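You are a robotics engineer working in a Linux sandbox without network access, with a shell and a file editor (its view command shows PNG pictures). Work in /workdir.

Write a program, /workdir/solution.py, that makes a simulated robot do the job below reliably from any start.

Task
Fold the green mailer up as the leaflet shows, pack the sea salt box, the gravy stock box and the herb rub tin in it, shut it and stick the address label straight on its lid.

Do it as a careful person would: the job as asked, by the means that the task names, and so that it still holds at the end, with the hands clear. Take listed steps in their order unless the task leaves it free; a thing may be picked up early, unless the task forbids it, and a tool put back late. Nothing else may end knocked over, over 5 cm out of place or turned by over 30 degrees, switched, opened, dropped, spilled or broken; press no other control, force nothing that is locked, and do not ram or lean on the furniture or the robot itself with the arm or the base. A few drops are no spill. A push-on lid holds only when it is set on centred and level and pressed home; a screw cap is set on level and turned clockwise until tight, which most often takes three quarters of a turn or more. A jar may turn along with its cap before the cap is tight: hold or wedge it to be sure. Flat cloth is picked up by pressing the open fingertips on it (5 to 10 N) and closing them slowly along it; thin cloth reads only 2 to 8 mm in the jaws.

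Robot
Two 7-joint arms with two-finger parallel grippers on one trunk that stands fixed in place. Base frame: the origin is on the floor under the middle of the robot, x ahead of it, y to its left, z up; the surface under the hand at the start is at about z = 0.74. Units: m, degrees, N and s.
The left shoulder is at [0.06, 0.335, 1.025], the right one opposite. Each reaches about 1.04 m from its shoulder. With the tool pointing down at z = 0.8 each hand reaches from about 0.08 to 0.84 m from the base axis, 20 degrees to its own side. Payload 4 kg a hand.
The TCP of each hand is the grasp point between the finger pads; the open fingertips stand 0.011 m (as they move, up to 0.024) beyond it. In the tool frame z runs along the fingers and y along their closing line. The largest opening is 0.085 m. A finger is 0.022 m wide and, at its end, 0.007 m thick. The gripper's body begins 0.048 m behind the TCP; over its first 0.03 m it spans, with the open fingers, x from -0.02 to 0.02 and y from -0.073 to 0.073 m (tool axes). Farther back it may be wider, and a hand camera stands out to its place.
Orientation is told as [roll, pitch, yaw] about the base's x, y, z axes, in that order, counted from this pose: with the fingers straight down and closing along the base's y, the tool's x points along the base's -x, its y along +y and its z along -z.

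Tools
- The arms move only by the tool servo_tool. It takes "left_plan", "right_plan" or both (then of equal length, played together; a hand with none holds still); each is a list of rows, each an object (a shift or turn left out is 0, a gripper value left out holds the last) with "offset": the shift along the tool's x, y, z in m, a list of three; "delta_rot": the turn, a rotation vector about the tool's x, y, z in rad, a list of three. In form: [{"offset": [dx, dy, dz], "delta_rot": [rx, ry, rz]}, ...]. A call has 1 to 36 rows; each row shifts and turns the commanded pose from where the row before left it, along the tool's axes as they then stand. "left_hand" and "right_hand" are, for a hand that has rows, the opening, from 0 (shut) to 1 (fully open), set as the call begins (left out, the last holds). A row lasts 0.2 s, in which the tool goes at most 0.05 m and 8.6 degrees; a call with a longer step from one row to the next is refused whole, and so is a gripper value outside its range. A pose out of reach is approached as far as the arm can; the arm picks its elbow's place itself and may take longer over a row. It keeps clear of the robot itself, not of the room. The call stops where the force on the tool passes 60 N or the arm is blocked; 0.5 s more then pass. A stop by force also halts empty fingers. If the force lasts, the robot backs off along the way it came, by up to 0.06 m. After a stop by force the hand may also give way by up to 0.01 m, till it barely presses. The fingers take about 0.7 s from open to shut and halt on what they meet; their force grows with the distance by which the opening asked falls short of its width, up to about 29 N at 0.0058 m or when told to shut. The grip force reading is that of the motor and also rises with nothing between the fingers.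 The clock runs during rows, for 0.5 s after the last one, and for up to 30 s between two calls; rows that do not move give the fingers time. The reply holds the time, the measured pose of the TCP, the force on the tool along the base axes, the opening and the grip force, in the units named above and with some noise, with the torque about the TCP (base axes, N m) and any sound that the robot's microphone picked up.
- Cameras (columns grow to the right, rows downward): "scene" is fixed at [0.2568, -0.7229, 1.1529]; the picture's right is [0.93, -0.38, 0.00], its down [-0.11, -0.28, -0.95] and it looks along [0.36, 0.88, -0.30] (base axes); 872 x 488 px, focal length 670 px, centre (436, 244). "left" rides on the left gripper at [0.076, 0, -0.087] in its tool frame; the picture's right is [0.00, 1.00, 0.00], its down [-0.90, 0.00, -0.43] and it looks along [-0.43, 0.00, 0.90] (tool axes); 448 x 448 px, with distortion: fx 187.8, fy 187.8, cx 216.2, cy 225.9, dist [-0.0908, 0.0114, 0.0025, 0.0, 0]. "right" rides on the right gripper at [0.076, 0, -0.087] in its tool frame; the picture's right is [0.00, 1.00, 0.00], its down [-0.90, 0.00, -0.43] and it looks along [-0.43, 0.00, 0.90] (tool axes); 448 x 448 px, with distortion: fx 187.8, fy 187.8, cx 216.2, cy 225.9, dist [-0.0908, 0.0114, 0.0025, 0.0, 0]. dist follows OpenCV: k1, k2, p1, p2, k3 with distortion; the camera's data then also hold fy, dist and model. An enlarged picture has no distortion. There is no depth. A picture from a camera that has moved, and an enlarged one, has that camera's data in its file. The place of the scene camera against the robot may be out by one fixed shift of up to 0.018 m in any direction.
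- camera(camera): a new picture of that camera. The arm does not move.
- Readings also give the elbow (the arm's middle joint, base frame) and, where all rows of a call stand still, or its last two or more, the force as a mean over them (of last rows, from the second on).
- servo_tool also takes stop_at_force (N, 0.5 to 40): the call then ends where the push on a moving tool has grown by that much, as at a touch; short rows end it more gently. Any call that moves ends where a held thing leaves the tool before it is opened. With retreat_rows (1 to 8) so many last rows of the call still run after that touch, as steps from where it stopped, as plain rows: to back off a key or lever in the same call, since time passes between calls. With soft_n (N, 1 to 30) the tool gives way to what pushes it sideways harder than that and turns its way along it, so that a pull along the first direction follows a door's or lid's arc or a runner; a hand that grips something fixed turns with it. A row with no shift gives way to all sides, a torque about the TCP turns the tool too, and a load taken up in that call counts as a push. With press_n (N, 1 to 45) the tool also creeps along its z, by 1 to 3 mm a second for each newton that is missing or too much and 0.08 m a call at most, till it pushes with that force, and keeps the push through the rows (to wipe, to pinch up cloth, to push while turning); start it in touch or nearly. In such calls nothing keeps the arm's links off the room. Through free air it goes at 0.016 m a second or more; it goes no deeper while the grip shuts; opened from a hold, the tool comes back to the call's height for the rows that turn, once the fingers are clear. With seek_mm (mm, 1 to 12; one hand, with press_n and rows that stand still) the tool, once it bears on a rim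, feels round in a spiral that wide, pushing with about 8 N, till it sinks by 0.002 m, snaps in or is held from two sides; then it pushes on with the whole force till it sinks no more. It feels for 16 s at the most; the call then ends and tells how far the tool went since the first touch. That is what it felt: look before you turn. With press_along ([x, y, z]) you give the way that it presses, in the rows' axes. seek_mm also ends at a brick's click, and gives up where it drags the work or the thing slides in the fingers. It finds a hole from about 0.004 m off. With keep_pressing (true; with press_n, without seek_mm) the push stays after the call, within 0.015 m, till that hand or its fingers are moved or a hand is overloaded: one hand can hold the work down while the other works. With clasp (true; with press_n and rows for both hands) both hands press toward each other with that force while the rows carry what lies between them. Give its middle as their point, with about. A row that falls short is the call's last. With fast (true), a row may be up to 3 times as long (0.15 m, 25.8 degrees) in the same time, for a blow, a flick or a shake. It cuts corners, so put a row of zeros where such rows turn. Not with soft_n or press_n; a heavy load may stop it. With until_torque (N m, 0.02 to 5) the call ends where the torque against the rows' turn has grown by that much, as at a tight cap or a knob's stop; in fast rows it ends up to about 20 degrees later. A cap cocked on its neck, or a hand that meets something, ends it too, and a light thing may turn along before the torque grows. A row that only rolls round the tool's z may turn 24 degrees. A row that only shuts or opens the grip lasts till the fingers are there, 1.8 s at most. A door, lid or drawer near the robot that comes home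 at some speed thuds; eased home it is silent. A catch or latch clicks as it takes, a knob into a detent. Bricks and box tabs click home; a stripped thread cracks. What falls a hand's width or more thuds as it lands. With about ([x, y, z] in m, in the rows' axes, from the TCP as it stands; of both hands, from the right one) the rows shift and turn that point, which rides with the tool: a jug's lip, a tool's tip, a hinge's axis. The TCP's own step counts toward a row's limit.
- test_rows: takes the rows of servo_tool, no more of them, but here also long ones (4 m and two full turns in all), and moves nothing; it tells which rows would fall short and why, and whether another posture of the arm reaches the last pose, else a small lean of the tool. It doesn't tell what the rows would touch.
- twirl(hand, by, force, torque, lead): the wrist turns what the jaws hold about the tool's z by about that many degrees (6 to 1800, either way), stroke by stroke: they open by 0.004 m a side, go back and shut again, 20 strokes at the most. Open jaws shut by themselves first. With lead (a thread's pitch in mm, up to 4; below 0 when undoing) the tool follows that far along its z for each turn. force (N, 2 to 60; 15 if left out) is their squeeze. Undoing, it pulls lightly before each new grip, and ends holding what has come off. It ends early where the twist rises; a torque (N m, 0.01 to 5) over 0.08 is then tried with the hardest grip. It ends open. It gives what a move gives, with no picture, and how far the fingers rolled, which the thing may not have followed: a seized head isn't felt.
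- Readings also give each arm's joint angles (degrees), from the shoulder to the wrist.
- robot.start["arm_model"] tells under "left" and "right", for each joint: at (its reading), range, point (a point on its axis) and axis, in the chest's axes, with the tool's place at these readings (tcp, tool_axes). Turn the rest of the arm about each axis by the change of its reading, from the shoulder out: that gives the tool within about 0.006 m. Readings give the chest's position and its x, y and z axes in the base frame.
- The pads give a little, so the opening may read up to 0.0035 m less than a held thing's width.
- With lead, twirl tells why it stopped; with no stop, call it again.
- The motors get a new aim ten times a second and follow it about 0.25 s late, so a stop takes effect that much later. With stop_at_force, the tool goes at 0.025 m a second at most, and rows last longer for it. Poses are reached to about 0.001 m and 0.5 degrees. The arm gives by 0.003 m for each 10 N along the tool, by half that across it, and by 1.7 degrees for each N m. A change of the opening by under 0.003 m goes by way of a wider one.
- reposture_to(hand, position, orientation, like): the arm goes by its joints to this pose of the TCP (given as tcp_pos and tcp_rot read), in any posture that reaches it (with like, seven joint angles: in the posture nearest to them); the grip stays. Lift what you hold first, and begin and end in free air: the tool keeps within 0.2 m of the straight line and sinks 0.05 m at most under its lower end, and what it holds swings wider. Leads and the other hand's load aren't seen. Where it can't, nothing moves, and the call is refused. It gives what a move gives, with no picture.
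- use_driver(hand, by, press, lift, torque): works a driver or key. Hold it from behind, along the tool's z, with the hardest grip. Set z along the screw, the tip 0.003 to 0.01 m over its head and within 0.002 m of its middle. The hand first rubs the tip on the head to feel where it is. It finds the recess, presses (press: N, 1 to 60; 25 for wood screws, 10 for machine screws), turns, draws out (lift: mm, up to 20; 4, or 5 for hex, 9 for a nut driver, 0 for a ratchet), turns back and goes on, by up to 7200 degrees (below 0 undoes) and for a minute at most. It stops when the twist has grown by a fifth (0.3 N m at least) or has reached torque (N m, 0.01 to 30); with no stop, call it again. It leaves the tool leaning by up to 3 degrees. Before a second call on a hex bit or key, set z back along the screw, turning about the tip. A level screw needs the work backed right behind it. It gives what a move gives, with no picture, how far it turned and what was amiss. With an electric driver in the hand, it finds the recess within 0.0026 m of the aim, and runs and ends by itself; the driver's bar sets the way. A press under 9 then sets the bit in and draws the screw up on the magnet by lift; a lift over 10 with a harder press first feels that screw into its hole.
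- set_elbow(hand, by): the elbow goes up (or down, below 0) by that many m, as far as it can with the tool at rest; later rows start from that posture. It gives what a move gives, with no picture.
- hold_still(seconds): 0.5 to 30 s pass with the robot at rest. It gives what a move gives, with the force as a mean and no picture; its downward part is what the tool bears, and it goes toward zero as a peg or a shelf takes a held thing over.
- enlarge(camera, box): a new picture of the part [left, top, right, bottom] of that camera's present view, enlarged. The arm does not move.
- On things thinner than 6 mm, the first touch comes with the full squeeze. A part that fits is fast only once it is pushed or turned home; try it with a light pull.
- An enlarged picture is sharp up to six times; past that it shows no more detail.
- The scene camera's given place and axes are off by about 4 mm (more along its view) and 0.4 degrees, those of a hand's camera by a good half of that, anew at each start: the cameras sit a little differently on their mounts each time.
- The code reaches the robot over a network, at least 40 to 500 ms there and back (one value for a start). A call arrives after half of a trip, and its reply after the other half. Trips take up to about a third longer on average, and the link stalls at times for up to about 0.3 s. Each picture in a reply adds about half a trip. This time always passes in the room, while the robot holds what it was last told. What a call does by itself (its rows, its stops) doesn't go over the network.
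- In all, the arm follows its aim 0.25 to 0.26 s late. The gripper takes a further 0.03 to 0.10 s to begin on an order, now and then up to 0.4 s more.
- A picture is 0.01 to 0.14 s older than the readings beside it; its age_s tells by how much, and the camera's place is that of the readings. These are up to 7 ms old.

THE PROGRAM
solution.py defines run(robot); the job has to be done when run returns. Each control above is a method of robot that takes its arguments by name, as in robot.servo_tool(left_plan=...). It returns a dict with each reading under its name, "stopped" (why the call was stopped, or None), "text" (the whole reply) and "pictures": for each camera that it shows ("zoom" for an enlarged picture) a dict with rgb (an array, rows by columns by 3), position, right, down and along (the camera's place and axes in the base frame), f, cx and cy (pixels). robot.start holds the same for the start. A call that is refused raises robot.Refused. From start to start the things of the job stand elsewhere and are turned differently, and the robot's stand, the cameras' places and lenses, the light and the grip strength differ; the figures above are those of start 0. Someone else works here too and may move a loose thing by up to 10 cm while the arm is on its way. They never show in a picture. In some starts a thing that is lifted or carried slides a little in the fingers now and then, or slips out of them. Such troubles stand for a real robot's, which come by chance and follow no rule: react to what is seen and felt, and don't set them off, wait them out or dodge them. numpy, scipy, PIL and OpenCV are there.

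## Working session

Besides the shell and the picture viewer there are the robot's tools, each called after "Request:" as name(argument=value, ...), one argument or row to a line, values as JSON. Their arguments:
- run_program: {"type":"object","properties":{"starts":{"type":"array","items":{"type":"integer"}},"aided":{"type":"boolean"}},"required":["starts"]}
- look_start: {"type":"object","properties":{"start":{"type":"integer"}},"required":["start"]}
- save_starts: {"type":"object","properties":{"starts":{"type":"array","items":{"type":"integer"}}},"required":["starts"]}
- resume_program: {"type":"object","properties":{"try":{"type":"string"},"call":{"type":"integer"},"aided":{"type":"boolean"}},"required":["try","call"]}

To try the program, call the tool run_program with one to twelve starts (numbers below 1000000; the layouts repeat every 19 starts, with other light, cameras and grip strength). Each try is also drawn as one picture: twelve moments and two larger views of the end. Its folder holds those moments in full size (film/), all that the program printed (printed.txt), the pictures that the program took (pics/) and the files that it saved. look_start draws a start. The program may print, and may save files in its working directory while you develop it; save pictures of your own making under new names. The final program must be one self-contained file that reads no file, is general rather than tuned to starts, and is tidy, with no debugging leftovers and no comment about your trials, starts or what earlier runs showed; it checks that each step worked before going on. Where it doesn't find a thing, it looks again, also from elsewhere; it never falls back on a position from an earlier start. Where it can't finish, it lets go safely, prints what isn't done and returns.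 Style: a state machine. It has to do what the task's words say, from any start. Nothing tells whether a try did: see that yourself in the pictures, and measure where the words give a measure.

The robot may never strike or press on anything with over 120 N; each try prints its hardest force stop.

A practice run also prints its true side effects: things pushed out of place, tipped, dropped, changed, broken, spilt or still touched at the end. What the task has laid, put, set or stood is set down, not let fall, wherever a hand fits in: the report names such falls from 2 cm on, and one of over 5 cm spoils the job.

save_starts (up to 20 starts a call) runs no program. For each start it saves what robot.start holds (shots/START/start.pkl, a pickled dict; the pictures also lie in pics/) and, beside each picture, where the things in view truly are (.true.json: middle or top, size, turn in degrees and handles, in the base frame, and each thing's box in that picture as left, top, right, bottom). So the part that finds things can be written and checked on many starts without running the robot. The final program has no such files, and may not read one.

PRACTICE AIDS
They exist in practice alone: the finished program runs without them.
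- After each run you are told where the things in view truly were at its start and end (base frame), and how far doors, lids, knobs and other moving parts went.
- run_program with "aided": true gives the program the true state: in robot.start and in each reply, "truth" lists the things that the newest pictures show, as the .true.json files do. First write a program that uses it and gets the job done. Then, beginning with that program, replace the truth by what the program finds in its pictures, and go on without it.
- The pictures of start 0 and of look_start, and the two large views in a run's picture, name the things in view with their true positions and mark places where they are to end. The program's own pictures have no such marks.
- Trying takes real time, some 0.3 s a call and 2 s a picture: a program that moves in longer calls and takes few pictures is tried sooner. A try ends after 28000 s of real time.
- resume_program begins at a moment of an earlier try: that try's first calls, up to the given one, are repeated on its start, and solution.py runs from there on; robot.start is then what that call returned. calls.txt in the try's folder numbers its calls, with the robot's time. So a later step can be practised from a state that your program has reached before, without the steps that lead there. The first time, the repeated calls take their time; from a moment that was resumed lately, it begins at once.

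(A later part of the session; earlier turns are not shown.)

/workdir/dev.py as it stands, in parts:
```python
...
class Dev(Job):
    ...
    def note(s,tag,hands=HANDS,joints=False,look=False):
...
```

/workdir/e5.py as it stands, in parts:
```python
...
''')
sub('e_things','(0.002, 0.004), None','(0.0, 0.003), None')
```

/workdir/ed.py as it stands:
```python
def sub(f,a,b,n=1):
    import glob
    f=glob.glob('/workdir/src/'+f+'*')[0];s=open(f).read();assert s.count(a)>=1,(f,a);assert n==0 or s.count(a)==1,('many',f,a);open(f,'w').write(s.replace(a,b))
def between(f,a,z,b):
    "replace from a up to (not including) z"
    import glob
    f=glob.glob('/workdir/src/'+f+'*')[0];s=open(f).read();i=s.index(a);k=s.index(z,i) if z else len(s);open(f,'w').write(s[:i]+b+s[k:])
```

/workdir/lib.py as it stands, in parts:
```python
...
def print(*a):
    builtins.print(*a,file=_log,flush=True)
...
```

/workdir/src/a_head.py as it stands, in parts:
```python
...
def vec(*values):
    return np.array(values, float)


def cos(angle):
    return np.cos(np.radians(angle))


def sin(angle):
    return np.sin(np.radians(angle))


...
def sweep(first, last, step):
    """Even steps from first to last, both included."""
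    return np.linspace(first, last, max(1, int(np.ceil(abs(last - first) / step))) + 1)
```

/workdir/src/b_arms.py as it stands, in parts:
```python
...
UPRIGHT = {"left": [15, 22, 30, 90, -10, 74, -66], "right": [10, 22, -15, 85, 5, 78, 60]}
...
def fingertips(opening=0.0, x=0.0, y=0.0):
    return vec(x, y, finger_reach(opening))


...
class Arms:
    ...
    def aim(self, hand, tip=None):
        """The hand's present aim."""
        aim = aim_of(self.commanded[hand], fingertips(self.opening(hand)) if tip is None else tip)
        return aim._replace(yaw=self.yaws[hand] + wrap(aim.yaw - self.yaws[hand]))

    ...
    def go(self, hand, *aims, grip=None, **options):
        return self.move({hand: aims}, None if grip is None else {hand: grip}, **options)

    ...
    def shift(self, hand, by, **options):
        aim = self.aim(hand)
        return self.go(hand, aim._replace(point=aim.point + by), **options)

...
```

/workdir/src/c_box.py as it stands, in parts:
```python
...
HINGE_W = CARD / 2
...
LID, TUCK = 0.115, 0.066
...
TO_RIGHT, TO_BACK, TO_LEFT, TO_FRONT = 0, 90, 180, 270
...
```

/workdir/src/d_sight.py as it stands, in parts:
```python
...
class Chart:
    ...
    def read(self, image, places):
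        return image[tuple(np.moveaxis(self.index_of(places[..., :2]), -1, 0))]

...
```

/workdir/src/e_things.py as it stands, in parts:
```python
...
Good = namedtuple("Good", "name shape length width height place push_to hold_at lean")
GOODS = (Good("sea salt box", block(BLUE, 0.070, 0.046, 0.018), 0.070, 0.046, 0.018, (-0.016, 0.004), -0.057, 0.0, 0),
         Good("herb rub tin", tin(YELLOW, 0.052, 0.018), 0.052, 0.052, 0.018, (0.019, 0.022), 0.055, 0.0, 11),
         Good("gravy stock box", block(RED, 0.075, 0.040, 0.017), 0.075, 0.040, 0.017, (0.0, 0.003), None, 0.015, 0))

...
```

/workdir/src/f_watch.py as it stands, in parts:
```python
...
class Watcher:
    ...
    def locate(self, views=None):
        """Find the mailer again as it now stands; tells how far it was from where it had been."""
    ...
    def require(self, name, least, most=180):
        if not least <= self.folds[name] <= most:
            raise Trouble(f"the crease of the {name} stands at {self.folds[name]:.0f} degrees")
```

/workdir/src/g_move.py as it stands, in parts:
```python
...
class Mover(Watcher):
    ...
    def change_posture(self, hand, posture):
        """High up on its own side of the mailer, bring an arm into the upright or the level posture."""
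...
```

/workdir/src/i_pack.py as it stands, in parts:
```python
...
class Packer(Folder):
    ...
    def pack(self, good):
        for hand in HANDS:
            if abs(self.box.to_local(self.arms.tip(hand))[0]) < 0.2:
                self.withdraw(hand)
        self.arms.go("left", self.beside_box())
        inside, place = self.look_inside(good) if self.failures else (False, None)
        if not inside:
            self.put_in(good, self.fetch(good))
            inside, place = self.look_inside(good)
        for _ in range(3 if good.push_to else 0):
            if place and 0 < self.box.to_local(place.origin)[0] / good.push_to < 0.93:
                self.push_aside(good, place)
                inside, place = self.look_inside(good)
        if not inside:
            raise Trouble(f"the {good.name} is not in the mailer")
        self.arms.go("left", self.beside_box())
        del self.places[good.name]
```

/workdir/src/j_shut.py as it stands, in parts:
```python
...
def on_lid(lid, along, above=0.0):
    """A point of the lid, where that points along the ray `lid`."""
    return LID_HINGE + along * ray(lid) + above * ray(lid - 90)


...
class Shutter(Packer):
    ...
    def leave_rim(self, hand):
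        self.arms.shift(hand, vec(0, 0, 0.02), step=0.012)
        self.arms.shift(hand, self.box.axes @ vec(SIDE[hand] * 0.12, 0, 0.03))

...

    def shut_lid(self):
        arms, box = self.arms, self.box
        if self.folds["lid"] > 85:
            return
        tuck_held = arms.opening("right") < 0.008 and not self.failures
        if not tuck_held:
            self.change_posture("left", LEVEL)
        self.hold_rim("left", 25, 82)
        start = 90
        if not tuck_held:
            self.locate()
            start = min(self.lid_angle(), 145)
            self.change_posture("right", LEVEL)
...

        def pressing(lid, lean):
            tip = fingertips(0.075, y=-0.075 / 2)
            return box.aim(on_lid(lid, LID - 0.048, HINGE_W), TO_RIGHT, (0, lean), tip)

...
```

```bash
cd /workdir; for s in 260 261 262 263 264 265 266 267 268 269 270 271; do echo "--$s"; grep -E "lid 165|opened #|lid 184|^  loc.*B[0-9].*L" runs/082_start$s/log.txt | tail -n +1 | grep -A3 "lid 165" | head -4 | cut -c1-150; grep -E "^  saw (sea|herb|gravy)" runs/082_start$s/log.txt | grep "743" | awk '{k=$2; a[k]=$0} END{for(k in a) print a[k]}' | cut -c1-110; done
```

```text
--260
   lid 165 #373 l[-90,-33,87] F[3,1,14] o0 r[-1,-26,88] F[1,-2,3] o49
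   opened #374 l[-90,-34,87] F[1,0,14] o0 r[0,-39,92] F[1,0,4] o76
   lid 184 #375 r[-1,-41,73] F[2,-1,4] o76
  loc #382 s0.74 n1 e[1,2],0.2 moved[3,-2] B90/91 L88/91 T88/88 lw90/? rw90/89
  saw herb  #294 ('[420,93,743]', 0, 'box', '[58,24]') ('e', '[3,-2]', np.float64(5.0)) False
  saw sea s #258 ('[400,210,743]', 0, 'box', '[-59,5]') ('e', '[2,1]', np.float64(0.2)) False
  saw gravy #321 ('[398,150,743]', 0, 'box', '[1,3]') ('e', '[1,0]', np.float64(-0.6)) False
--261
   lid 165 #382 l[-91,-31,87] F[-1,2,15] o0 r[0,-29,88] F[1,-3,3] o48
   opened #383 l[-91,-31,87] F[0,1,15] o0 r[0,-43,92] F[1,0,1] o76
   lid 184 #384 r[0,-45,73] F[2,0,4] o76
  loc #391 s0.77 n1 e[0,-1],-0.6 moved[0,0] B91/91 L88/91 T85/88 lw90/89 rw90/90 rt81/86
  saw herb  #305 ('[471,52,743]', 0, 'box', '[55,25]') ('e', '[2,0]', np.float64(-9.0)) False
  saw sea s #269 ('[446,163,743]', 2, 'box', '[-58,5]') ('e', '[2,1]', np.float64(-0.6)) False
  saw gravy #332 ('[446,104,743]', 3, 'box', '[2,3]') ('e', '[1,0]', np.float64(0.7)) False
--262
   lid 165 #352 l[-92,-32,87] F[-1,2,14] o0 r[0,-27,89] F[-1,-4,3] o47
   opened #353 l[-92,-32,87] F[-1,1,14] o0 r[0,-40,92] F[1,2,1] o75
   lid 184 #354 r[-1,-36,82] F[2,7,15] o78
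  loc #361 s0.67 n1 e[2,1],-0.6 moved[0,-2] B92/91 L77/78 T92/99 lw90/89 rw90/89
  saw herb  #276 ('[489,-4,743]', 0, 'box', '[55,25]') ('e', '[3,0]', np.float64(-85.0)) False
  saw sea s #240 ('[472,112,743]', 0, 'box', '[-61,9]') ('e', '[4,2]', np.float64(-1.0)) False
  saw gravy #303 ('[470,53,743]', 1, 'box', '[-2,7]') ('e', '[2,1]', np.float64(-0.4)) False
--263
   lid 165 #379 l[-92,-31,87] F[0,1,16] o0 r[-1,-26,89] F[1,-2,3] o49
   opened #380 l[-92,-31,87] F[0,1,15] o0 r[-1,-40,91] F[0,-1,0] o75
   lid 184 #381 r[-1,-42,73] F[0,0,2] o76
  loc #388 s0.80 n1 e[1,1],-0.2 moved[1,0] B90/91 L88/91 T87/88 lw90/89 rw90/89
  saw herb  #302 ('[469,-3,743]', 0, 'box', '[55,24]') ('e', '[2,-1]', np.float64(-13.0)) False
  saw sea s #266 ('[448,112,743]', 1, 'box', '[-59,5]') ('e', '[1,1]', np.float64(0.2)) False
  saw gravy #329 ('[448,51,743]', -1, 'box', '[1,4]') ('e', '[1,0]', np.float64(-0.5)) False
--264
   lid 165 #395 l[-91,-31,87] F[0,1,13] o0 r[1,-26,88] F[0,-1,4] o47
   opened #396 l[-91,-31,87] F[-1,0,14] o0 r[1,-40,91] F[1,0,1] o76
   lid 184 #397 r[1,-42,73] F[1,-1,4] o76
  loc #404 s0.73 n1 e[1,0],0.0 moved[0,-2] B89/91 L88/91 T86/88 lw90/89 rw90/89
  saw herb  #318 ('[470,-27,743]', 0, 'box', '[56,24]') ('e', '[2,0]', np.float64(68.0)) False
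  saw sea s #282 ('[451,87,743]', 2, 'box', '[-58,7]') ('e', '[4,1]', np.float64(-0.3)) False
  saw gravy #345 ('[450,28,743]', 0, 'box', '[1,5]') ('e', '[3,0]', np.float64(-0.9)) False
--265
   lid 165 #376 l[-90,-32,87] F[2,3,19] o0 r[0,-27,88] F[1,-5,4] o49
   opened #377 l[-90,-32,87] F[1,3,19] o0 r[0,-40,90] F[0,2,2] o76
   lid 184 #378 r[-1,-42,73] F[1,2,6] o76
  loc #385 s0.78 n1 e[0,1],-0.4 moved[1,0] B90/91 L87/91 T87/88 lw90/90 rw90/90
  saw herb  #297 ('[421,0,743]', 0, 'box', '[54,25]') ('e', '[2,1]', np.float64(-17.0)) False
  saw sea s #261 ('[400,114,743]', 3, 'box', '[-62,9]') ('e', '[4,3]', np.float64(-0.3)) False
  saw gravy #324 ('[398,54,743]', 2, 'box', '[-2,5]') ('e', '[2,2]', np.float64(-0.3)) False
--266
   lid 165 #366 l[-91,-31,87] F[-2,1,12] o0 r[0,-24,89] F[0,-3,6] o50
   opened #367 l[-91,-31,87] F[-3,1,12] o0 r[-1,-37,93] F[0,0,4] o76
   lid 184 #368 r[-1,-34,82] F[-1,7,13] o79
  loc #375 s0.61 n1 e[1,-1],0.3 moved[-1,-1] B91/91 L77/79 T94/99 lw90/95 rw90/89 rt81/89
  saw herb  #289 ('[487,3,743]', 0, 'box', '[57,26]') ('e', '[2,-1]', np.float64(3.0)) False
  saw sea s #253 ('[463,119,743]', 1, 'box', '[-59,5]') ('e', '[1,0]', np.float64(-0.6)) False
  saw gravy #316 ('[464,58,743]', 2, 'box', '[1,5]') ('e', '[1,-1]', np.float64(1.1)) False
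--267
   lid 165 #382 l[-92,-31,87] F[0,0,13] o0 r[1,-26,88] F[-1,-2,4] o49
   opened #383 l[-92,-31,87] F[0,0,11] o0 r[1,-39,92] F[0,1,3] o75
   lid 184 #384 r[1,-42,73] F[0,0,4] o75
  loc #391 s0.82 n1 e[1,2],0.1 moved[1,-2] B90/91 L88/91 T88/88 lw90/89 rw90/89
  saw herb  #304 ('[541,0,743]', 0, 'box', '[54,25]') ('e', '[3,0]', np.float64(-34.0)) False
  saw sea s #268 ('[515,113,743]', 4, 'box', '[-60,5]') ('e', '[1,2]', np.float64(-0.3)) False
  saw gravy #331 ('[516,54,743]', 3, 'box', '[-1,3]') ('e', '[1,1]', np.float64(0.1)) False
--268
   lid 165 #361 l[-91,-32,87] F[0,1,14] o0 r[0,-25,88] F[0,-3,3] o50
   opened #362 l[-91,-32,87] F[-2,0,15] o0 r[0,-38,91] F[0,1,3] o76
   lid 184 #363 r[0,-41,73] F[0,0,4] o76
  loc #370 s0.73 n1 e[0,0],-0.5 moved[0,0] B90/91 L87/91 T87/88 lw90/89 rw90/89 rt81/89 ri98/90
  saw herb  #283 ('[415,-4,743]', 0, 'box', '[56,23]') ('e', '[-1,0]', np.float64(-69.0)) False
  saw sea s #247 ('[393,110,743]', 2, 'box', '[-59,3]') ('e', '[1,1]', np.float64(-0.0)) False
  saw gravy #310 ('[396,51,743]', 1, 'box', '[0,5]') ('e', '[0,0]', np.float64(0.4)) False
--269
   lid 165 #431 l[-91,-32,87] F[-1,0,16] o0 r[0,-26,88] F[0,-3,2] o50
   opened #432 l[-91,-32,87] F[-2,0,17] o0 r[1,-39,91] F[1,1,2] o76
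   lid 184 #433 r[0,-34,82] F[3,7,15] o79
  loc #440 s0.70 n1 e[1,3],0.3 moved[0,0] B91/91 L78/78 T91/100 lw90/89 rw90/90
  saw herb  #317 ('[471,34,743]', 0, 'box', '[54,26]') ('e', '[0,1]', np.float64(65.0)) False
  saw sea s #281 ('[446,148,743]', 2, 'box', '[-60,4]') ('e', '[1,3]', np.float64(-0.2)) False
  saw gravy #379 ('[447,91,743]', 0, 'box', '[-3,3]') ('e', '[1,2]', np.float64(-0.5)) False
--270
   lid 165 #433 l[-92,-31,87] F[-1,1,16] o0 r[0,-27,87] F[0,-1,2] o50
   opened #434 l[-92,-31,87] F[-2,2,16] o0 r[-2,-41,90] F[1,0,1] o76
   lid 184 #435 r[-1,-42,73] F[0,-1,5] o76
  loc #442 s0.74 n1 e[0,0],-0.3 moved[1,1] B88/? L90/94 T88/? lw90/89 rw90/89 rt81/87 ri98/93
  saw herb  #304 ('[470,2,743]', 0, 'box', '[54,24]') ('e', '[0,1]', np.float64(83.0)) False
  saw sea s #268 ('[447,115,743]', 2, 'box', '[-60,5]') ('e', '[-1,2]', np.float64(-0.2)) False
  saw gravy #379 ('[449,57,743]', 3, 'box', '[-2,4]') ('e', '[0,1]', np.float64(0.5)) False
--271
   lid 165 #397 l[-91,-32,87] F[-1,1,16] o0 r[-1,-27,89] F[1,-3,5] o49
   opened #398 l[-91,-32,87] F[-1,1,18] o0 r[-2,-40,91] F[0,1,3] o76
   lid 184 #399 r[-2,-36,82] F[1,8,15] o79
  loc #406 s0.72 n1 e[-1,0],0.0 moved[0,-1] B91/91 L78/78 T90/99 lw90/92 rw90/90
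  saw herb  #320 ('[462,72,743]', 0, 'box', '[56,24]') ('e', '[1,-1]', np.float64(50.0)) False
  saw sea s #284 ('[439,188,743]', 1, 'box', '[-60,4]') ('e', '[-1,1]', np.float64(0.3)) False
  saw gravy #347 ('[439,129,743]', 2, 'box', '[-1,3]') ('e', '[0,1]', np.float64(0.6)) False
```

```bash
cd /workdir; cat > t1.py <<'E'
import json,sys,numpy as np
for s in sys.argv[1:]:
    print('--',s);last={};m=None
    for l in open(f'runs/{s}/truth.jsonl'):
        n,tag,t=json.loads(l)
        for x in t:
            if x['name']=='green mailer': m=x
        if not any(k in tag for k in('gravy','lid')): continue
        for x in t:
            if x['name'].split()[0] in('gravy','sea','herb') :
                a=np.radians(m['yaw']+90);d=np.array(x['centre'])-m['centre']
                v=d[0]*np.cos(a)+d[1]*np.sin(a);u=d[0]*np.sin(a)-d[1]*np.cos(a)
                k=(round(u*1e3),round(v*1e3),round(x['centre'][2]*1e3-740),round((x['yaw']-m['yaw'])%180),x['tilt'])
                if abs(k[0])<100 and (x['name'] not in last or max(abs(np.array(k)-last[x['name']]))>1): print(n,tag[:12],x['name'][:5],k);last[x['name']]=k
E
python3 t1.py 082_start262 082_start266 082_start269 082_start271 082_start263 | head -70; ls runs/082_start262/pics | sed -n '/^3[3-6]/p' | grep png | tr '\n' ' '
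```

```text
-- 082_start262
278 pack the gra sea s (-61, 7, 12, 90, 0)
278 pack the gra herb  (53, 23, 12, 174, 0)
295 pack the gra gravy (0, 5, 48, 90, 0)
296 pack the gra gravy (-3, 6, 12, 90, 0)
297 pack the gra sea s (-65, 7, 12, 88, 0)
388 shut the lid sea s (-66, 8, 13, 88, 2)
388 shut the lid gravy (-3, 6, 15, 90, 2)
389 shut the lid sea s (-66, 8, 14, 88, 4)
389 shut the lid gravy (-4, 6, 17, 89, 4)
392 shut the lid gravy (-3, 6, 15, 89, 2)
393 shut the lid gravy (-3, 6, 11, 89, 0)
432 shut the lid gravy (-7, 5, 11, 91, 0)
461 shut the lid gravy (-11, 4, 11, 91, 0)
-- 082_start266
291 pack the gra sea s (-60, 3, 12, 91, 0)
291 pack the gra herb  (55, 24, 12, 86, 0)
308 pack the gra gravy (2, 5, 47, 90, 0)
309 pack the gra gravy (0, 3, 12, 90, 0)
402 shut the lid sea s (-60, 4, 14, 90, 4)
402 shut the lid gravy (-1, 3, 17, 90, 4)
403 shut the lid gravy (-1, 3, 20, 90, 5)
406 shut the lid gravy (-1, 3, 17, 90, 3)
407 shut the lid gravy (0, 3, 11, 90, 0)
419 shut the lid sea s (-60, 4, 12, 90, 0)
431 shut the lid sea s (-61, 4, 15, 90, 4)
432 shut the lid sea s (-61, 4, 16, 90, 6)
446 shut the lid gravy (-6, 4, 11, 90, 0)
475 shut the lid gravy (-11, 2, 11, 92, 0)
-- 082_start269
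319 pack the gra sea s (-60, 4, 12, 90, 0)
319 pack the gra herb  (53, 26, 12, 23, 0)
370 pack the gra gravy (0, 2, 48, 89, 0)
371 pack the gra gravy (-4, 3, 12, 88, 0)
373 pack the gra sea s (-64, 4, 12, 89, 0)
471 shut the lid gravy (-5, 2, 19, 89, 4)
472 shut the lid gravy (-5, 3, 16, 89, 3)
473 shut the lid gravy (-4, 2, 11, 89, 0)
497 shut the lid gravy (-6, 2, 19, 89, 5)
501 shut the lid gravy (-5, 2, 14, 89, 1)
502 shut the lid gravy (-4, 1, 11, 89, 0)
526 shut the lid gravy (-7, 2, 19, 88, 4)
527 shut the lid gravy (-6, 0, 19, 89, 4)
529 shut the lid gravy (-5, 0, 11, 89, 0)
538 shut the lid gravy (-9, 1, 11, 91, 0)
565 shut the lid gravy (-13, 1, 11, 93, 0)
586 shut the lid herb  (32, 20, 12, 20, 0)
593 shut the lid gravy (-18, 2, 11, 93, 0)
593 shut the lid herb  (27, 21, 12, 21, 0)
-- 082_start271
42 slide the bl herb  (6, -291, 9, 41, 0)
55 slide the bl herb  (0, -291, 9, 40, 0)
322 pack the gra sea s (-60, 3, 12, 90, 0)
322 pack the gra herb  (54, 22, 12, 39, 0)
339 pack the gra gravy (3, 5, 46, 90, 0)
340 pack the gra gravy (-1, 1, 12, 90, 0)
341 pack the gra sea s (-62, 3, 12, 90, 0)
433 shut the lid gravy (-1, 2, 15, 90, 2)
433 shut the lid herb  (55, 23, 17, 39, 2)
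434 shut the lid gravy (-2, 1, 11, 91, 0)
434 shut the lid herb  (54, 23, 12, 39, 0)
443 shut the lid herb  (50, 23, 12, 39, 0)
518 shut the lid gravy (-2, 2, 20, 91, 5)
518 shut the lid herb  (49, 23, 25, 40, 5)
519 shut the lid gravy (-3, 1, 15, 90, 2)
519 shut the lid herb  (51, 18, 18, 37, 2)
522 shut the lid gravy (-2, 1, 12, 91, 0)
528 shut the lid gravy (-6, 1, 11, 90, 0)
535 shut the lid herb  (42, 18, 12, 37, 0)
547 shut the lid gravy (-6, 1, 17, 91, 3)
330_right.png 331_scene.png 336_left.png 337_right.png 338_scene.png 365_left.png 366_right.png 367_scene.png 
```

```bash
cd /workdir; cat > t1.py <<'E'
import json,sys,numpy as np,glob
for s in sorted(glob.glob('runs/'+sys.argv[1])):
    last={};m=None
    for l in open(f'{s}/truth.jsonl'):
        n,tag,t=json.loads(l)
        for x in t:
            if x['name']=='green mailer': m=x
        if 'flaps' in tag: break
        if not 'pack' in tag: continue
        for x in t:
            if x['name'].split()[0] in('gravy','sea','herb') :
                a=np.radians(m['yaw']+90);d=np.array(x['centre'])-m['centre']
                v=d[0]*np.cos(a)+d[1]*np.sin(a);u=d[0]*np.sin(a)-d[1]*np.cos(a)
                k=(round(u*1e3),round(v*1e3),round(x['centre'][2]*1e3-740),round((x['yaw']-m['yaw'])%180),x['tilt'])
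                L=last.setdefault(x['name'][:3],[])
                if abs(k[0])<100 and k[2]<25 and (not L or abs(k[0]-L[-1][0])>1): L.append(k)
    print(s[5:],*[f"{k}:{[a[0] for a in v]} {v[-1][1:]}".replace(' ','') for k,v in sorted(last.items()) if v])
E
python3 t1.py '082*'; grep -n "def set_down" -A32 src/g_move.py
```

```text
082_start260 gra:[-1](3,12,90,0) her:[18,54](22,12,84,0) sea:[-16,-60,-62](5,12,89,0)
082_start261 gra:[1](2,12,89,0) her:[21,54](23,12,96,0) sea:[-16,-57,-59](4,12,89,0)
082_start262 gra:[-3](6,12,90,0) her:[18,53](23,12,174,0) sea:[-17,-61,-65](7,12,88,0)
082_start263 gra:[-1](3,11,89,0) her:[18,52](22,12,102,0) sea:[-17,-61,-63](4,12,90,0)
082_start264 gra:[-1](3,12,90,0) her:[18,54](23,12,21,0) sea:[-16,-59,-61](4,12,90,0)
082_start265 gra:[-2](2,12,89,0) her:[16,52](22,12,104,0) sea:[-17,-61](5,12,90,0)
082_start266 gra:[0](3,12,90,0) her:[20,55](24,12,86,0) sea:[-16,-59](3,12,91,0)
082_start267 gra:[-1](2,12,90,1) her:[18,52](22,12,121,0) sea:[-16,-60,-62](4,12,90,0)
082_start268 gra:[0](4,12,91,0) her:[17,54](23,12,158,0) sea:[-17,-59](1,12,91,0)
082_start269 gra:[-4](3,12,88,0) her:[17,53](26,12,23,0) sea:[-17,-60,-64](4,12,89,0)
082_start270 gra:[-2](5,15,90,6) her:[18,54](23,12,5,0) sea:[-18,-59](5,12,90,0)
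082_start271 gra:[-1](1,12,90,0) her:[19,54](22,12,39,0) sea:[-17,-60,-62](3,12,90,0)
163:    def set_down(self, good, aim_at):
164-        """Lower the good till it bears on something, and let go."""
165-        arms = self.arms
166-        arms.settle("left")
167-        arms.go("left", aim_at(GRIP_HEIGHT - 0.0015), step=0.004, stop_at_force=6)
168-        self.note("down", ["left"])
169-        arms.load = None
170-        arms.stay("left", 3, grip=good.width + 0.007)
171-        arms.go("left", aim_at(max(0.04, arms.tip("left")[2] - self.z + 0.02)), step=0.015)
172-
173-    def free_place(self, good, keep_out, margin=0.0):
174-        """A bare place near a good that is easy to reach and clear of the given points."""
175-        chart, start = self.table.chart, self.places[good.name]
176-        places = chart.places()
177-        room = [self.table.room(self.feeder()) - 0.01, self.table.inward(places), self.distance_to_points(keep_out) - margin]
178-        room += [chart.distance_from(place.origin) - 0.05 for name, place in self.places.items() if name != good.name]
179-        reach = chart.distance_from(SHOULDER["left"])
180-        worth = np.minimum(np.min(room, 0), 0.06) - 0.03 * chart.distance_from(start.origin) - np.abs(reach - np.clip(reach, 0.34, 0.62))
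181-        worth[(places[..., 1] < 0.1) | (places[..., 1] > 0.58)] = -1
182-        return places[np.unravel_index(worth.argmax(), worth.shape)]
183-
184-    def park(self, good, keep_out):
185-        """Carry a good to a free place."""
186-        grasp = self.pick(good, sorted(range(-45, 46, 5), key=abs))
187-        if not grasp:
188-            raise Trouble(f"the {good.name} is out of reach")
189-        goal = Frame(*self.free_place(good, keep_out), self.z, 120)
190-        aim_at = partial(self.grasp_aim, good, goal, grasp._replace(camera=goal.yaw))
191-        self.arms.go("left", aim_at(0.035))
192-        self.set_down(good, aim_at)
193-        self.places[good.name] = goal
194-
195-    def drag_clear(self, good):
```

```bash
cd /workdir; for d in runs/082* runs/076* runs/069*; do echo -n "${d#runs/} "; grep -B1 -m1 "== shut the lid" $d/log.txt | head -1 | grep -o "lw.*" | tr '\n' ' '; echo; done | column -c 200; grep -A14 "== shut the lid" runs/082_start270/log.txt | cut -c1-200;  tail -12 runs/082_start270/log.txt | cut -c1-200
```

```text
== shut the lid #414 t672 real1163
   rim held #417 l[-93,-31,87] F[-2,1,12] o0 r[62,37,208] F[1,1,11] o3
   lid 145 #418 l[-93,-31,87] F[-1,2,12] o0 r[62,-61,123] F[0,-5,6] o3
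   let go #421 l[-93,-31,87] F[0,3,14] o0 r[181,-25,171] F[0,-1,0] o22
   astride #425 l[-93,-31,87] F[-2,1,14] o0 r[0,-21,135] F[1,1,2] o78
   >> 427 stopped in row 2 (right hand): the held thing left the tool; the commanded pose is now the measured one
   tucked #430 l[-92,-31,87] F[-4,0,16] o0 r[0,-11,127] F[-2,-2,4] o50
   >> 431 stopped in row 10 (right hand): the held thing left the tool; the commanded pose is now the measured one
   lid 165 #433 l[-92,-31,87] F[-1,1,16] o0 r[0,-27,87] F[0,-1,2] o50
   opened #434 l[-92,-31,87] F[-2,2,16] o0 r[-2,-41,90] F[1,0,1] o76
   lid 184 #435 r[-1,-42,73] F[0,-1,5] o76
  loc #442 s0.74 n1 e[0,0],-0.3 moved[1,1] B88/? L90/94 T88/? lw90/89 rw90/89 rt81/87 ri98/93
== bring the mailer within reach of the label #442 t727 real1269
  loc #447 s0.74 n1 e[0,0],-0.4 moved[0,0] rt81/87 ri98/93
  saw addre #447 ('[628,-317,816]', -104, 'box', '[379,164]') ('e', '[1,0]', np.float64(-0.3)) False
== press the label down #490 t783 real1358
   pressed #493 l[26,4,74] F[-1,-2,7] o0
   pressed #495 l[27,34,76] F[-2,-2,8] o0
   pressed #497 l[-4,34,75] F[-1,-2,8] o0
   pressed #499 l[-4,3,74] F[0,-2,8] o0
   pressed #501 l[-3,-28,73] F[-1,0,6] o0
   pressed #503 l[27,-28,73] F[-1,-1,9] o0
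   pressed #505 l[59,-28,73] F[-2,0,5] o0
   pressed #507 l[59,3,74] F[-2,-3,7] o0
   pressed #509 l[59,35,75] F[-2,-3,10] o0
  loc #515 s0.71 n1 e[1,0],-0.3 moved[-1,-1] rt81/86 ri98/93
  final label [6,0,1] 1.0 s0.88 ('[7,0,0]', 0, 2, '[-2,2]')bash: column: command not found
```

```bash
cd /workdir; for d in runs/082* runs/076* runs/069*; do grep -B1 -m1 "== shut the lid" $d/log.txt | head -1 | grep -o "lw.*" | tr '\n' ';'; done; echo; python3 - <<'E'
import json
last={}
for l in open('/workdir/runs/082_start270/truth.jsonl'):
    n,tag,t=json.loads(l)
    if n<400: continue
    for x in t:
        for k in('back wall','mailer lid','tuck flap','front wall'):
            if x['name'].endswith(k) and abs(last.get(k,0)-x['now'])>.9: last[k]=x['now'];print(n,k[:6],x['now'],end='; ')
E
ls runs/082_start270/film runs/082_start270/pics | tail -30 | tr '\n' ' '
```

```text
lw92/86 rw90/88;lw87/89 rw90/90 rt81/86;lw91/90 rw89/90;lw92/88 rw87/89;lw94/89 rw87/88;lw88/90 rw89/90;lw92/90 rw90/88 rt81/89 ri98/90;lw88/89 rw88/89;lw89/89 rw90/88 rt81/90 ri98/90;lw88/89 rw88/90;lw81/88 rw87/89 rt81/87 ri98/93;lw88/92 rw92/90;lw90/87 rw88/90;lw90/89 rw88/88 rt81/87 ri98/92;lw92/90 rw91/90;lw88/89 rw88/89 rt81/86 ri98/93;lw94/90 rw88/90 rt81/86 ri98/93;lw88/89 rw89/89;lw86/88 rw91/91 rt81/92! ri98/87!;lw89/89 rw87/89;lw95/89 rw86/90 rt81/87 ri98/93;lw94/89 rw89/89;lw82/90 rw88/89;lw88/90 rw88/90 rt81/87 ri98/93;lw93/86 rw87/89 rt81/92! ri98/87!;lw91/90 rw86/90;lw89/89 rw87/89;lw88/90 rw89/90 rt81/93! ri98/86!;lw89/91 rw87/90 rt81/86 ri98/93;lw83/89 rw89/89;lw89/88 rw87/88 rt81/86;lw90/88 rw87/88;lw90/89 rw90/90;
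400 tuck f 59.1; 400 mailer -3.7; 401 back w 90.7; 415 front  89.6; 418 tuck f 65.6; 419 tuck f 60.7; 419 mailer 36.9; 420 mailer 31.7; 421 mailer 27.5; 421 tuck f 59.7; 421 back w 84.7; 425 mailer 49.8; 426 tuck f 73.2; 426 mailer 51.7; 426 back w 86.7; 427 tuck f 83.4; 428 tuck f 85.9; 429 tuck f 88.8; 430 tuck f 101.2; 430 mailer 49.2; 431 tuck f 102.9; 431 mailer 63.0; 433 tuck f 98.9; 433 mailer 76.9; 435 mailer 94.5; 435 tuck f 84.9; 444 back w 87.9; 509 mailer 96.0; 509 back w 86.2; 509 tuck f 83.2; 484_scene.json 484_scene.png 486_left.json 486_left.png 487_scene.json 487_scene.png 495_left.json 495_left.png 496_scene.json 496_scene.png 499_left.json 499_left.png 500_right.json 500_right.png 501_scene.json 501_scene.png 503_left.json 503_left.png 504_scene.json 504_scene.png 506_left.json 506_left.png 507_scene.json 507_scene.png 546_left.json 546_left.png 547_right.json 547_right.png 548_scene.json 548_scene.png 
```

```bash
cd /workdir; python3 - <<'E'
from ed import *
sub('e_things','(-0.016, 0.004), -0.057','(-0.016, 0.004), -0.050')
sub('e_things','(0.019, 0.022), 0.055','(0.019, 0.022), 0.0575')
sub('e_things','(0.0, 0.003), None','(0.0065, 0.003), None')
sub('i_','good.push_to < 0.93','good.push_to < 0.96')
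sub('g_','grip=good.width + 0.007)\n        arms.go("left", aim_at(max','grip=good.width + 0.006)\n        arms.go("left", aim_at(max')
between('j_','    def shut_lid(self):','        tuck_held =','''    def pressing(self, lid, lean=0):
        """The aim of the wide open right hand with one fingertip on the lid."""
        return self.box.aim(on_lid(lid, LID - 0.048, HINGE_W), TO_RIGHT, (0, lean), fingertips(0.075, y=-0.075 / 2))

    def tuck_in(self):
        """Swing the lid forward and lead its tuck flap in behind the front wall."""
        arms, box = self.arms, self.box
''')
s=open('src/j_shut.py').read()
i=s.index('\n        def pressing(lid, lean):')
s=s[:i]+'''        arms.go("right", self.pressing(165, -15), self.pressing(165, -5), grip=0.075, step=0.008)
        self.note("opened")

    def shut_lid(self):
        arms, box = self.arms, self.box
        if self.folds["lid"] > 85:
            return
        tucked = self.folds["lid"] > 70
        if tucked:
            self.change_posture("right", UPRIGHT)
            arms.go("right", box.aim((0.15, 0, 0.2), TO_RIGHT), self.pressing(140), self.pressing(155), grip=0.075)
        else:
            self.tuck_in()
        arms.go("right", *[self.pressing(a) for a in sweep(165, 184, 2.5)], *[self.pressing(184)] * 2, step=0.005)
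        self.note("lid 184", ["right"])
        arms.shift("right", vec(0, 0, 0.06), step=0.012)
        arms.shift("right", box.axes @ vec(0.2, 0, 0))
        if not tucked:
            self.leave_rim("left")
        self.locate()
        self.require("lid", 85)
'''
open('src/j_shut.py','w').write(s)
E
sed -n 128,200p src/j_shut.py; cat src/a_head.py src/b_arms.py
```

```text
    def astride(self, lid, tuck, clear=0.0):
        """The right hand with one fingertip on the lid and one on the tuck flap, and its opening."""
        back = on_lid(lid, LID - 0.048, HINGE_W + clear)
        front = on_tuck(lid, tuck, np.interp(tuck, [62, 110], [0.036, 0.025]), HINGE_W + clear)
        opening = np.linalg.norm(back - front)
        lean = np.degrees(np.arctan2(front[2] - back[2], back[1] - front[1]))
        return self.box.aim((back + front) / 2, TO_RIGHT, (0, lean), fingertips(opening)), opening

    def pressing(self, lid, lean=0):
        """The aim of the wide open right hand with one fingertip on the lid."""
        return self.box.aim(on_lid(lid, LID - 0.048, HINGE_W), TO_RIGHT, (0, lean), fingertips(0.075, y=-0.075 / 2))

    def tuck_in(self):
        """Swing the lid forward and lead its tuck flap in behind the front wall."""
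        arms, box = self.arms, self.box
        tuck_held = arms.opening("right") < 0.008 and not self.failures
        if not tuck_held:
            self.change_posture("left", LEVEL)
        self.hold_rim("left", 25, 82)
        start = 90
        if not tuck_held:
            self.locate()
            start = min(self.lid_angle(), 145)
            self.change_posture("right", LEVEL)
            self.take_tuck("right", start, self.folds["tuck"], 0.05)
        self.expect({"lid": (90, 3), "back": (90, 2), "tuck": (88, 2), "left wing": (90, 1), "right wing": (90, 1)})
        arms.go("right", *[self.tuck_hold("right", a, np.interp(a, [90, 145], [55, 65])) for a in sweep(start, 145, 3)], step=0.012)
        self.note("lid 145")
        arms.go("right", *[self.tuck_hold("right", a, 62) for a in sweep(145, 120, 5)], step=0.02)
        self.leave_tuck("right")
        self.note("let go")
        self.change_posture("right", UPRIGHT)
        aim, opening = self.astride(138, 62, 0.004)

        def nearing(lid, along):
            return aim._replace(point=aim.point + box.axes @ (on_lid(lid, along) - on_lid(138, LID - 0.048)))

        arms.go("right", box.aim((0.15, 0, 0.28), TO_RIGHT), nearing(105, LID + 0.04), grip=opening)
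        arms.settle("right")
        arms.go("right", *[nearing(a, np.interp(a, [108, 138], [LID - 0.012, LID - 0.048])) for a in sweep(108, 138, 4)], step=0.012)
        self.note("astride")
        for tuck in (78, 94, 110):
            aim, opening = self.astride(138, tuck)
            arms.go("right", aim, aim, grip=opening)
        self.note("tucked")
        arms.go("right", *[self.astride(a, 110)[0] for a in sweep(138, 165, 2)], step=0.005)
        self.note("lid 165")
        arms.go("right", self.pressing(165, -15), self.pressing(165, -5), grip=0.075, step=0.008)
        self.note("opened")

    def shut_lid(self):
        arms, box = self.arms, self.box
        if self.folds["lid"] > 85:
            return
        tucked = self.folds["lid"] > 70
        if tucked:
            self.change_posture("right", UPRIGHT)
            arms.go("right", box.aim((0.15, 0, 0.2), TO_RIGHT), self.pressing(140), self.pressing(155), grip=0.075)
        else:
            self.tuck_in()
        arms.go("right", *[self.pressing(a) for a in sweep(165, 184, 2.5)], *[self.pressing(184)] * 2, step=0.005)
        self.note("lid 184", ["right"])
        arms.shift("right", vec(0, 0, 0.06), step=0.012)
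        arms.shift("right", box.axes @ vec(0.2, 0, 0))
        if not tucked:
            self.leave_rim("left")
        self.locate()
        self.require("lid", 85)
"""Fold the green mailer, pack the three goods in it, shut it and label it.

Lengths are in m and angles in degrees. The mailer's own frame has its origin on the table
under the middle of its floor, u to its right, v toward its lid and w up.
"""
from collections import Counter, namedtuple
from contextlib import suppress
from functools import partial
from itertools import islice, product, takewhile

import cv2
import numpy as np
from scipy.sparse import csr_matrix
from scipy.sparse.csgraph import dijkstra
from scipy.spatial.transform import Rotation

HANDS = ("left", "right")
OTHER = {"left": "right", "right": "left"}
SIDE = {"left": -1, "right": 1}


class Trouble(Exception):
    """A step did not work."""


class OutOfReach(Trouble):
    """An arm could not follow its rows."""


def vec(*values):
    return np.array(values, float)


def cos(angle):
    return np.cos(np.radians(angle))


def sin(angle):
    return np.sin(np.radians(angle))


def turn(axis, angle):
    """The rotation matrix for a turn about a unit axis."""
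    return Rotation.from_rotvec(np.radians(angle) * np.asarray(axis, float)).as_matrix()


def turn_z(angle):
    return np.array([[cos(angle), -sin(angle), 0], [sin(angle), cos(angle), 0], [0, 0, 1]])


def wrap(angle, period=360):
    return (angle + period / 2) % period - period / 2


def sweep(first, last, step):
    """Even steps from first to last, both included."""
    return np.linspace(first, last, max(1, int(np.ceil(abs(last - first) / step))) + 1)


# ---------------------------------------------------------------------------- the arms

FULL_OPENING = 0.085
PAD_HALF_WIDTH = 0.011
PAD_THICKNESS = 0.0065
FINGERS_DOWN = np.diag([-1.0, 1.0, -1.0])
MAX_YAW = 25        # as a rule the wrists turn through the 360 degrees below this
SHOULDER = {"left": vec(0.06, 0.335, 1.025), "right": vec(0.06, -0.335, 1.025)}
UPPER_ARM, FOREARM, WRIST_TO_TCP = 0.421, 0.315, 0.3095
WRIST_REACH = 0.25, 0.71
# Joint angles with the elbow up and the wrist far from its stops: for fingers that point down, and inward.
UPRIGHT = {"left": [15, 22, 30, 90, -10, 74, -66], "right": [10, 22, -15, 85, 5, 78, 60]}
LEVEL = {"left": [-20, 55, 3, 100, -72, 100, -20], "right": [-12, 55, -5, 105, -80, 80, 75]}

# The tool's point `tip` is to be at `point`, with the hand turned by `yaw` about the vertical
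# and its wrist leaning toward the level vector `lean`, by that many degrees.
Aim = namedtuple("Aim", "point yaw lean tip")


def finger_reach(opening):
    """How far the fingertips stand beyond the TCP."""
    return np.sqrt(0.05715 ** 2 - (opening / 2 - 0.0054) ** 2) - 0.0329


def fingertips(opening=0.0, x=0.0, y=0.0):
    return vec(x, y, finger_reach(opening))


def lean_matrix(lean):
    return Rotation.from_rotvec(np.radians([-lean[1], lean[0], 0])).as_matrix()


def pose_of(aim):
    axes = lean_matrix(aim.lean) @ turn_z(aim.yaw) @ FINGERS_DOWN
    return aim.point - axes @ aim.tip, axes


def wrist_of(aim):
    place, axes = pose_of(aim)
    return place - WRIST_TO_TCP * axes[:, 2]


def wrist_angles(hand, aim):
    """With the elbow as high as it goes: how far the forearm has to twist, and the wrist to bend."""
    line = wrist_of(aim) - SHOULDER[hand]
    distance = np.linalg.norm(line)
    line /= distance
    across = np.cross(vec(0, 0, 1), line) / np.hypot(*line[:2])
    along = np.clip((distance ** 2 + FOREARM ** 2 - UPPER_ARM ** 2) / (2 * distance * FOREARM), -1, 1)
    forearm = along * line - np.sqrt(1 - along ** 2) * np.cross(line, across)
    inward, aside, ahead = np.array([np.cross(across, forearm), across, forearm]) @ pose_of(aim)[1][:, 2]
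    return np.degrees([np.arctan2(abs(aside), inward), np.arctan2(np.hypot(inward, aside), ahead)])


def within_reach(hand, aim):
    """The aim, with the wrist leaned where it would be too far from its shoulder or too near."""
    for _ in range(12):
        back = SHOULDER[hand] - wrist_of(aim)
        excess = np.linalg.norm(back) - np.clip(np.linalg.norm(back), *WRIST_REACH)
        if abs(excess) < 1e-5:
            break
        aim = aim._replace(lean=aim.lean + back[:2] / np.linalg.norm(back[:2]) * np.clip(160 * excess, -8, 8))
    return aim


def wrist_yaw(yaw):
    return MAX_YAW - (MAX_YAW - yaw) % 360


def aim_of(pose, tip):
    place, axes = pose
    up = -axes[:, 2]
    level = np.hypot(up[0], up[1])
    lean = up[:2] * np.degrees(np.arctan2(level, up[2])) / max(level, 1e-9)
    spin = lean_matrix(lean).T @ axes @ FINGERS_DOWN
    return Aim(place + axes @ tip, wrist_yaw(np.degrees(np.arctan2(spin[1, 0], spin[0, 0]))), lean, tip)


def blend(first, last, share):
    return Aim(*(a + (b - a) * share for a, b in zip(first, last)))


def gap_between(first, last):
    """The distance and the angle between two poses."""
    angle = np.degrees(Rotation.from_matrix(first[1].T @ last[1]).magnitude())
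    return np.linalg.norm(last[0] - first[0]), angle


class Arms:
    """Moves the hands through absolute aims and keeps the newest readings."""

    def __init__(self, robot):
        self.robot = robot
        self.reading = robot.start
        self.commanded = {hand: self.pose(hand) for hand in HANDS}
        self.yaws = dict.fromkeys(HANDS, MAX_YAW - 180)     # which way round each wrist has been turned
        self.clicks = 0
        self.load = None        # the good in the left hand

    def listen(self, reply):
        self.clicks += sum(line.count("click") for line in reply["text"].splitlines() if "heard" in line)
        return reply

    def pose(self, hand):
        angles = self.reading[hand + "_tcp_rot"]
        axes = Rotation.from_euler("xyz", angles, degrees=True).as_matrix() @ FINGERS_DOWN
        return vec(*self.reading[hand + "_tcp_pos"]), axes

    def force(self, hand):
        return vec(*self.reading[hand + "_wrist_force"])

    def opening(self, hand):
        return self.reading[hand + "_opening"]

    def tip(self, hand, tip=None):
        """Where a point of the tool is; by default the middle of the fingertips."""
        place, axes = self.pose(hand)
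        return place + axes @ (fingertips(self.opening(hand)) if tip is None else tip)

    def aim(self, hand, tip=None):
        """The hand's present aim."""
        aim = aim_of(self.commanded[hand], fingertips(self.opening(hand)) if tip is None else tip)
        return aim._replace(yaw=self.yaws[hand] + wrap(aim.yaw - self.yaws[hand]))

    def move(self, paths, grips=None, step=0.04, **options):
        """Take each hand through its list of aims; tells whether a touch ended the move."""
        rows = self._rows(paths, step)
        left_over = len(next(iter(rows.values())))
        while left_over:
            part = {hand: aims[-left_over:][:36] for hand, aims in rows.items()}
            done, touched = self._send(part, grips or {}, options)
            if touched:
                return True
            left_over -= done
        return False

    def go(self, hand, *aims, grip=None, **options):
        return self.move({hand: aims}, None if grip is None else {hand: grip}, **options)

    def stay(self, hand, rows=3, grip=None, **options):
        """Rows that stand still: time for the fingers, and a mean force."""
        return self.go(hand, *[self.aim(hand)] * rows, grip=grip, **options)

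    def shift(self, hand, by, **options):
        aim = self.aim(hand)
        return self.go(hand, aim._replace(point=aim.point + by), **options)

    def settle(self, hand):
        """In free air, take up the steady part of the arm's error."""
        place, axes = self.commanded[hand]
        self.commanded[hand] = place + 0.7 * (self.pose(hand)[0] - place), axes

    def rise(self, hands, z):
        """Take those of the hands that are lower straight up to that height."""
        aims = {hand: self.aim(hand) for hand in hands}
        paths = {hand: [aim._replace(point=vec(*aim.point[:2], z))] for hand, aim in aims.items() if aim.point[2] < z - 0.02}
        if paths:
            self.move(paths)

    def reposture(self, hand, aim, posture):
        """Go to an aim by the joints."""
        place, axes = pose_of(within_reach(hand, aim))
        angles = Rotation.from_matrix(axes @ FINGERS_DOWN).as_euler("xyz", degrees=True)
        self.reading = self.robot.reposture_to(hand=hand, position=place.tolist(), orientation=angles.tolist(), like=posture[hand])
        self.commanded[hand], self.yaws[hand] = self.pose(hand), aim.yaw

    def twisted(self, hand):
        """Whether the elbow has sunk or the wrist has turned over."""
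        joints = self.reading[hand + "_joint angles"]
        return self.reading[hand + "_elbow"][2] < 1.22 or joints[5] < 0 or abs(joints[4]) > 100

    def balls(self, hand):
        """Middles and radii of balls that cover the light parts of an arm."""
        place, axes = self.pose(hand)
        wrist, elbow = place - WRIST_TO_TCP * axes[:, 2], vec(*self.reading[hand + "_elbow"])
        links = (place - 0.13 * axes[:, 2], wrist, 0.055), (wrist, elbow, 0.095), (elbow, SHOULDER[hand], 0.08)
        balls = [(a + (b - a) * share, radius) for a, b, radius in links for share in np.linspace(0, 1, 8)]
        return balls + [(place + axes @ (0.08, 0, -0.14), 0.05)]

    def _rows(self, paths, step):
        """The aim after each row. Hands with equally many aims pass them together."""
        legs = {}
        for hand, aims in paths.items():
            last = self.aim(hand, aims[0].tip)
            legs[hand] = []
            for aim in aims:
                aim = within_reach(hand, aim)
                probes = [pose_of(blend(last, aim, share)) for share in np.linspace(0, 1, 7)]
                length, angle = 6 * np.max([gap_between(*pair) for pair in zip(probes, probes[1:])], 0)
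                legs[hand].append((last, aim, max(1, int(np.ceil(max(length / step, angle / 8))))))
                last = aim
        if len({len(leg) for leg in legs.values()}) == 1:
            counts = np.max([[count for _, _, count in leg] for leg in legs.values()], 0)
            legs = {hand: [(a, b, n) for (a, b, _), n in zip(leg, counts)] for hand, leg in legs.items()}
        rows = {hand: [blend(a, b, k / n) for a, b, n in leg for k in range(1, n + 1)] for hand, leg in legs.items()}
        longest = max(map(len, rows.values()))
        return {hand: aims + aims[-1:] * (longest - len(aims)) for hand, aims in rows.items()}

    def _plan(self, hand, aims):
        """The rows as steps in the tool's own axes."""
        place, axes = self.commanded[hand]
        plan = []
        for next_place, next_axes in map(pose_of, aims):
            offset = axes.T @ (next_place - place)
            spin = Rotation.from_matrix(axes.T @ next_axes).as_rotvec()
            offset *= min(1, 0.0499 / max(np.linalg.norm(offset), 1e-9))
            spin *= min(1, 0.1495 / max(np.linalg.norm(spin), 1e-9))
            plan.append({"offset": offset.round(6).tolist(), "delta_rot": spin.round(6).tolist()})
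            place, axes = place + axes @ offset, axes @ Rotation.from_rotvec(spin).as_matrix()
        self.commanded[hand], self.yaws[hand] = (place, axes), aims[-1].yaw
        return plan

    def _send(self, rows, grips, options):
        """One call; tells how many rows are done and whether a touch ended it."""
        plans = {hand + "_plan": self._plan(hand, aims) for hand, aims in rows.items()}
        openings = {hand + "_hand": float(np.clip(grip / FULL_OPENING, 0, 1)) for hand, grip in grips.items()}
        self.reading = self.listen(self.robot.servo_tool(**plans, **openings, **options))
        stopped, short = self.reading["stopped"] or "", "out of reach" in self.reading["text"]
        wanted = {hand: self.aim(hand) for hand in HANDS}
        gaps = [[gap_between(pose_of(aim), self.pose(hand)) for aim in aims] for hand, aims in rows.items()]
        nearest = int(np.argmin((np.array(gaps) @ [1, 0.002]).sum(0)))
        for hand in HANDS if stopped else rows if short else ():
            self.commanded[hand] = self.pose(hand)
            if hand in rows:
                self.yaws[hand] = rows[hand][nearest].yaw
        if self.load and ("left the tool" in stopped or self.opening("left") < self.load.width - 0.01):
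            name, self.load = self.load.name, None
            raise Trouble(f"the {name} slipped out of the hand")
        if not stopped:
            for hand, (*_, (distance, angle)) in zip(rows, gaps):
                if short and (distance > 0.012 or angle > 5):
                    raise OutOfReach(f"the {hand} hand could not reach its aim")
            return len(gaps[0]), False
        touched = "as much as was asked" in stopped
        if not touched and "left the tool" not in stopped:
            raise Trouble("the arm was stopped: " + stopped)
        for hand in HANDS:
            # A stop also relaxes the hand that holds the work down.
            if hand not in rows and np.linalg.norm(wanted[hand].point - self.aim(hand).point) > 0.003:
                self._send({hand: [wanted[hand]] * 2}, {}, {})
        return nearest, touched
```

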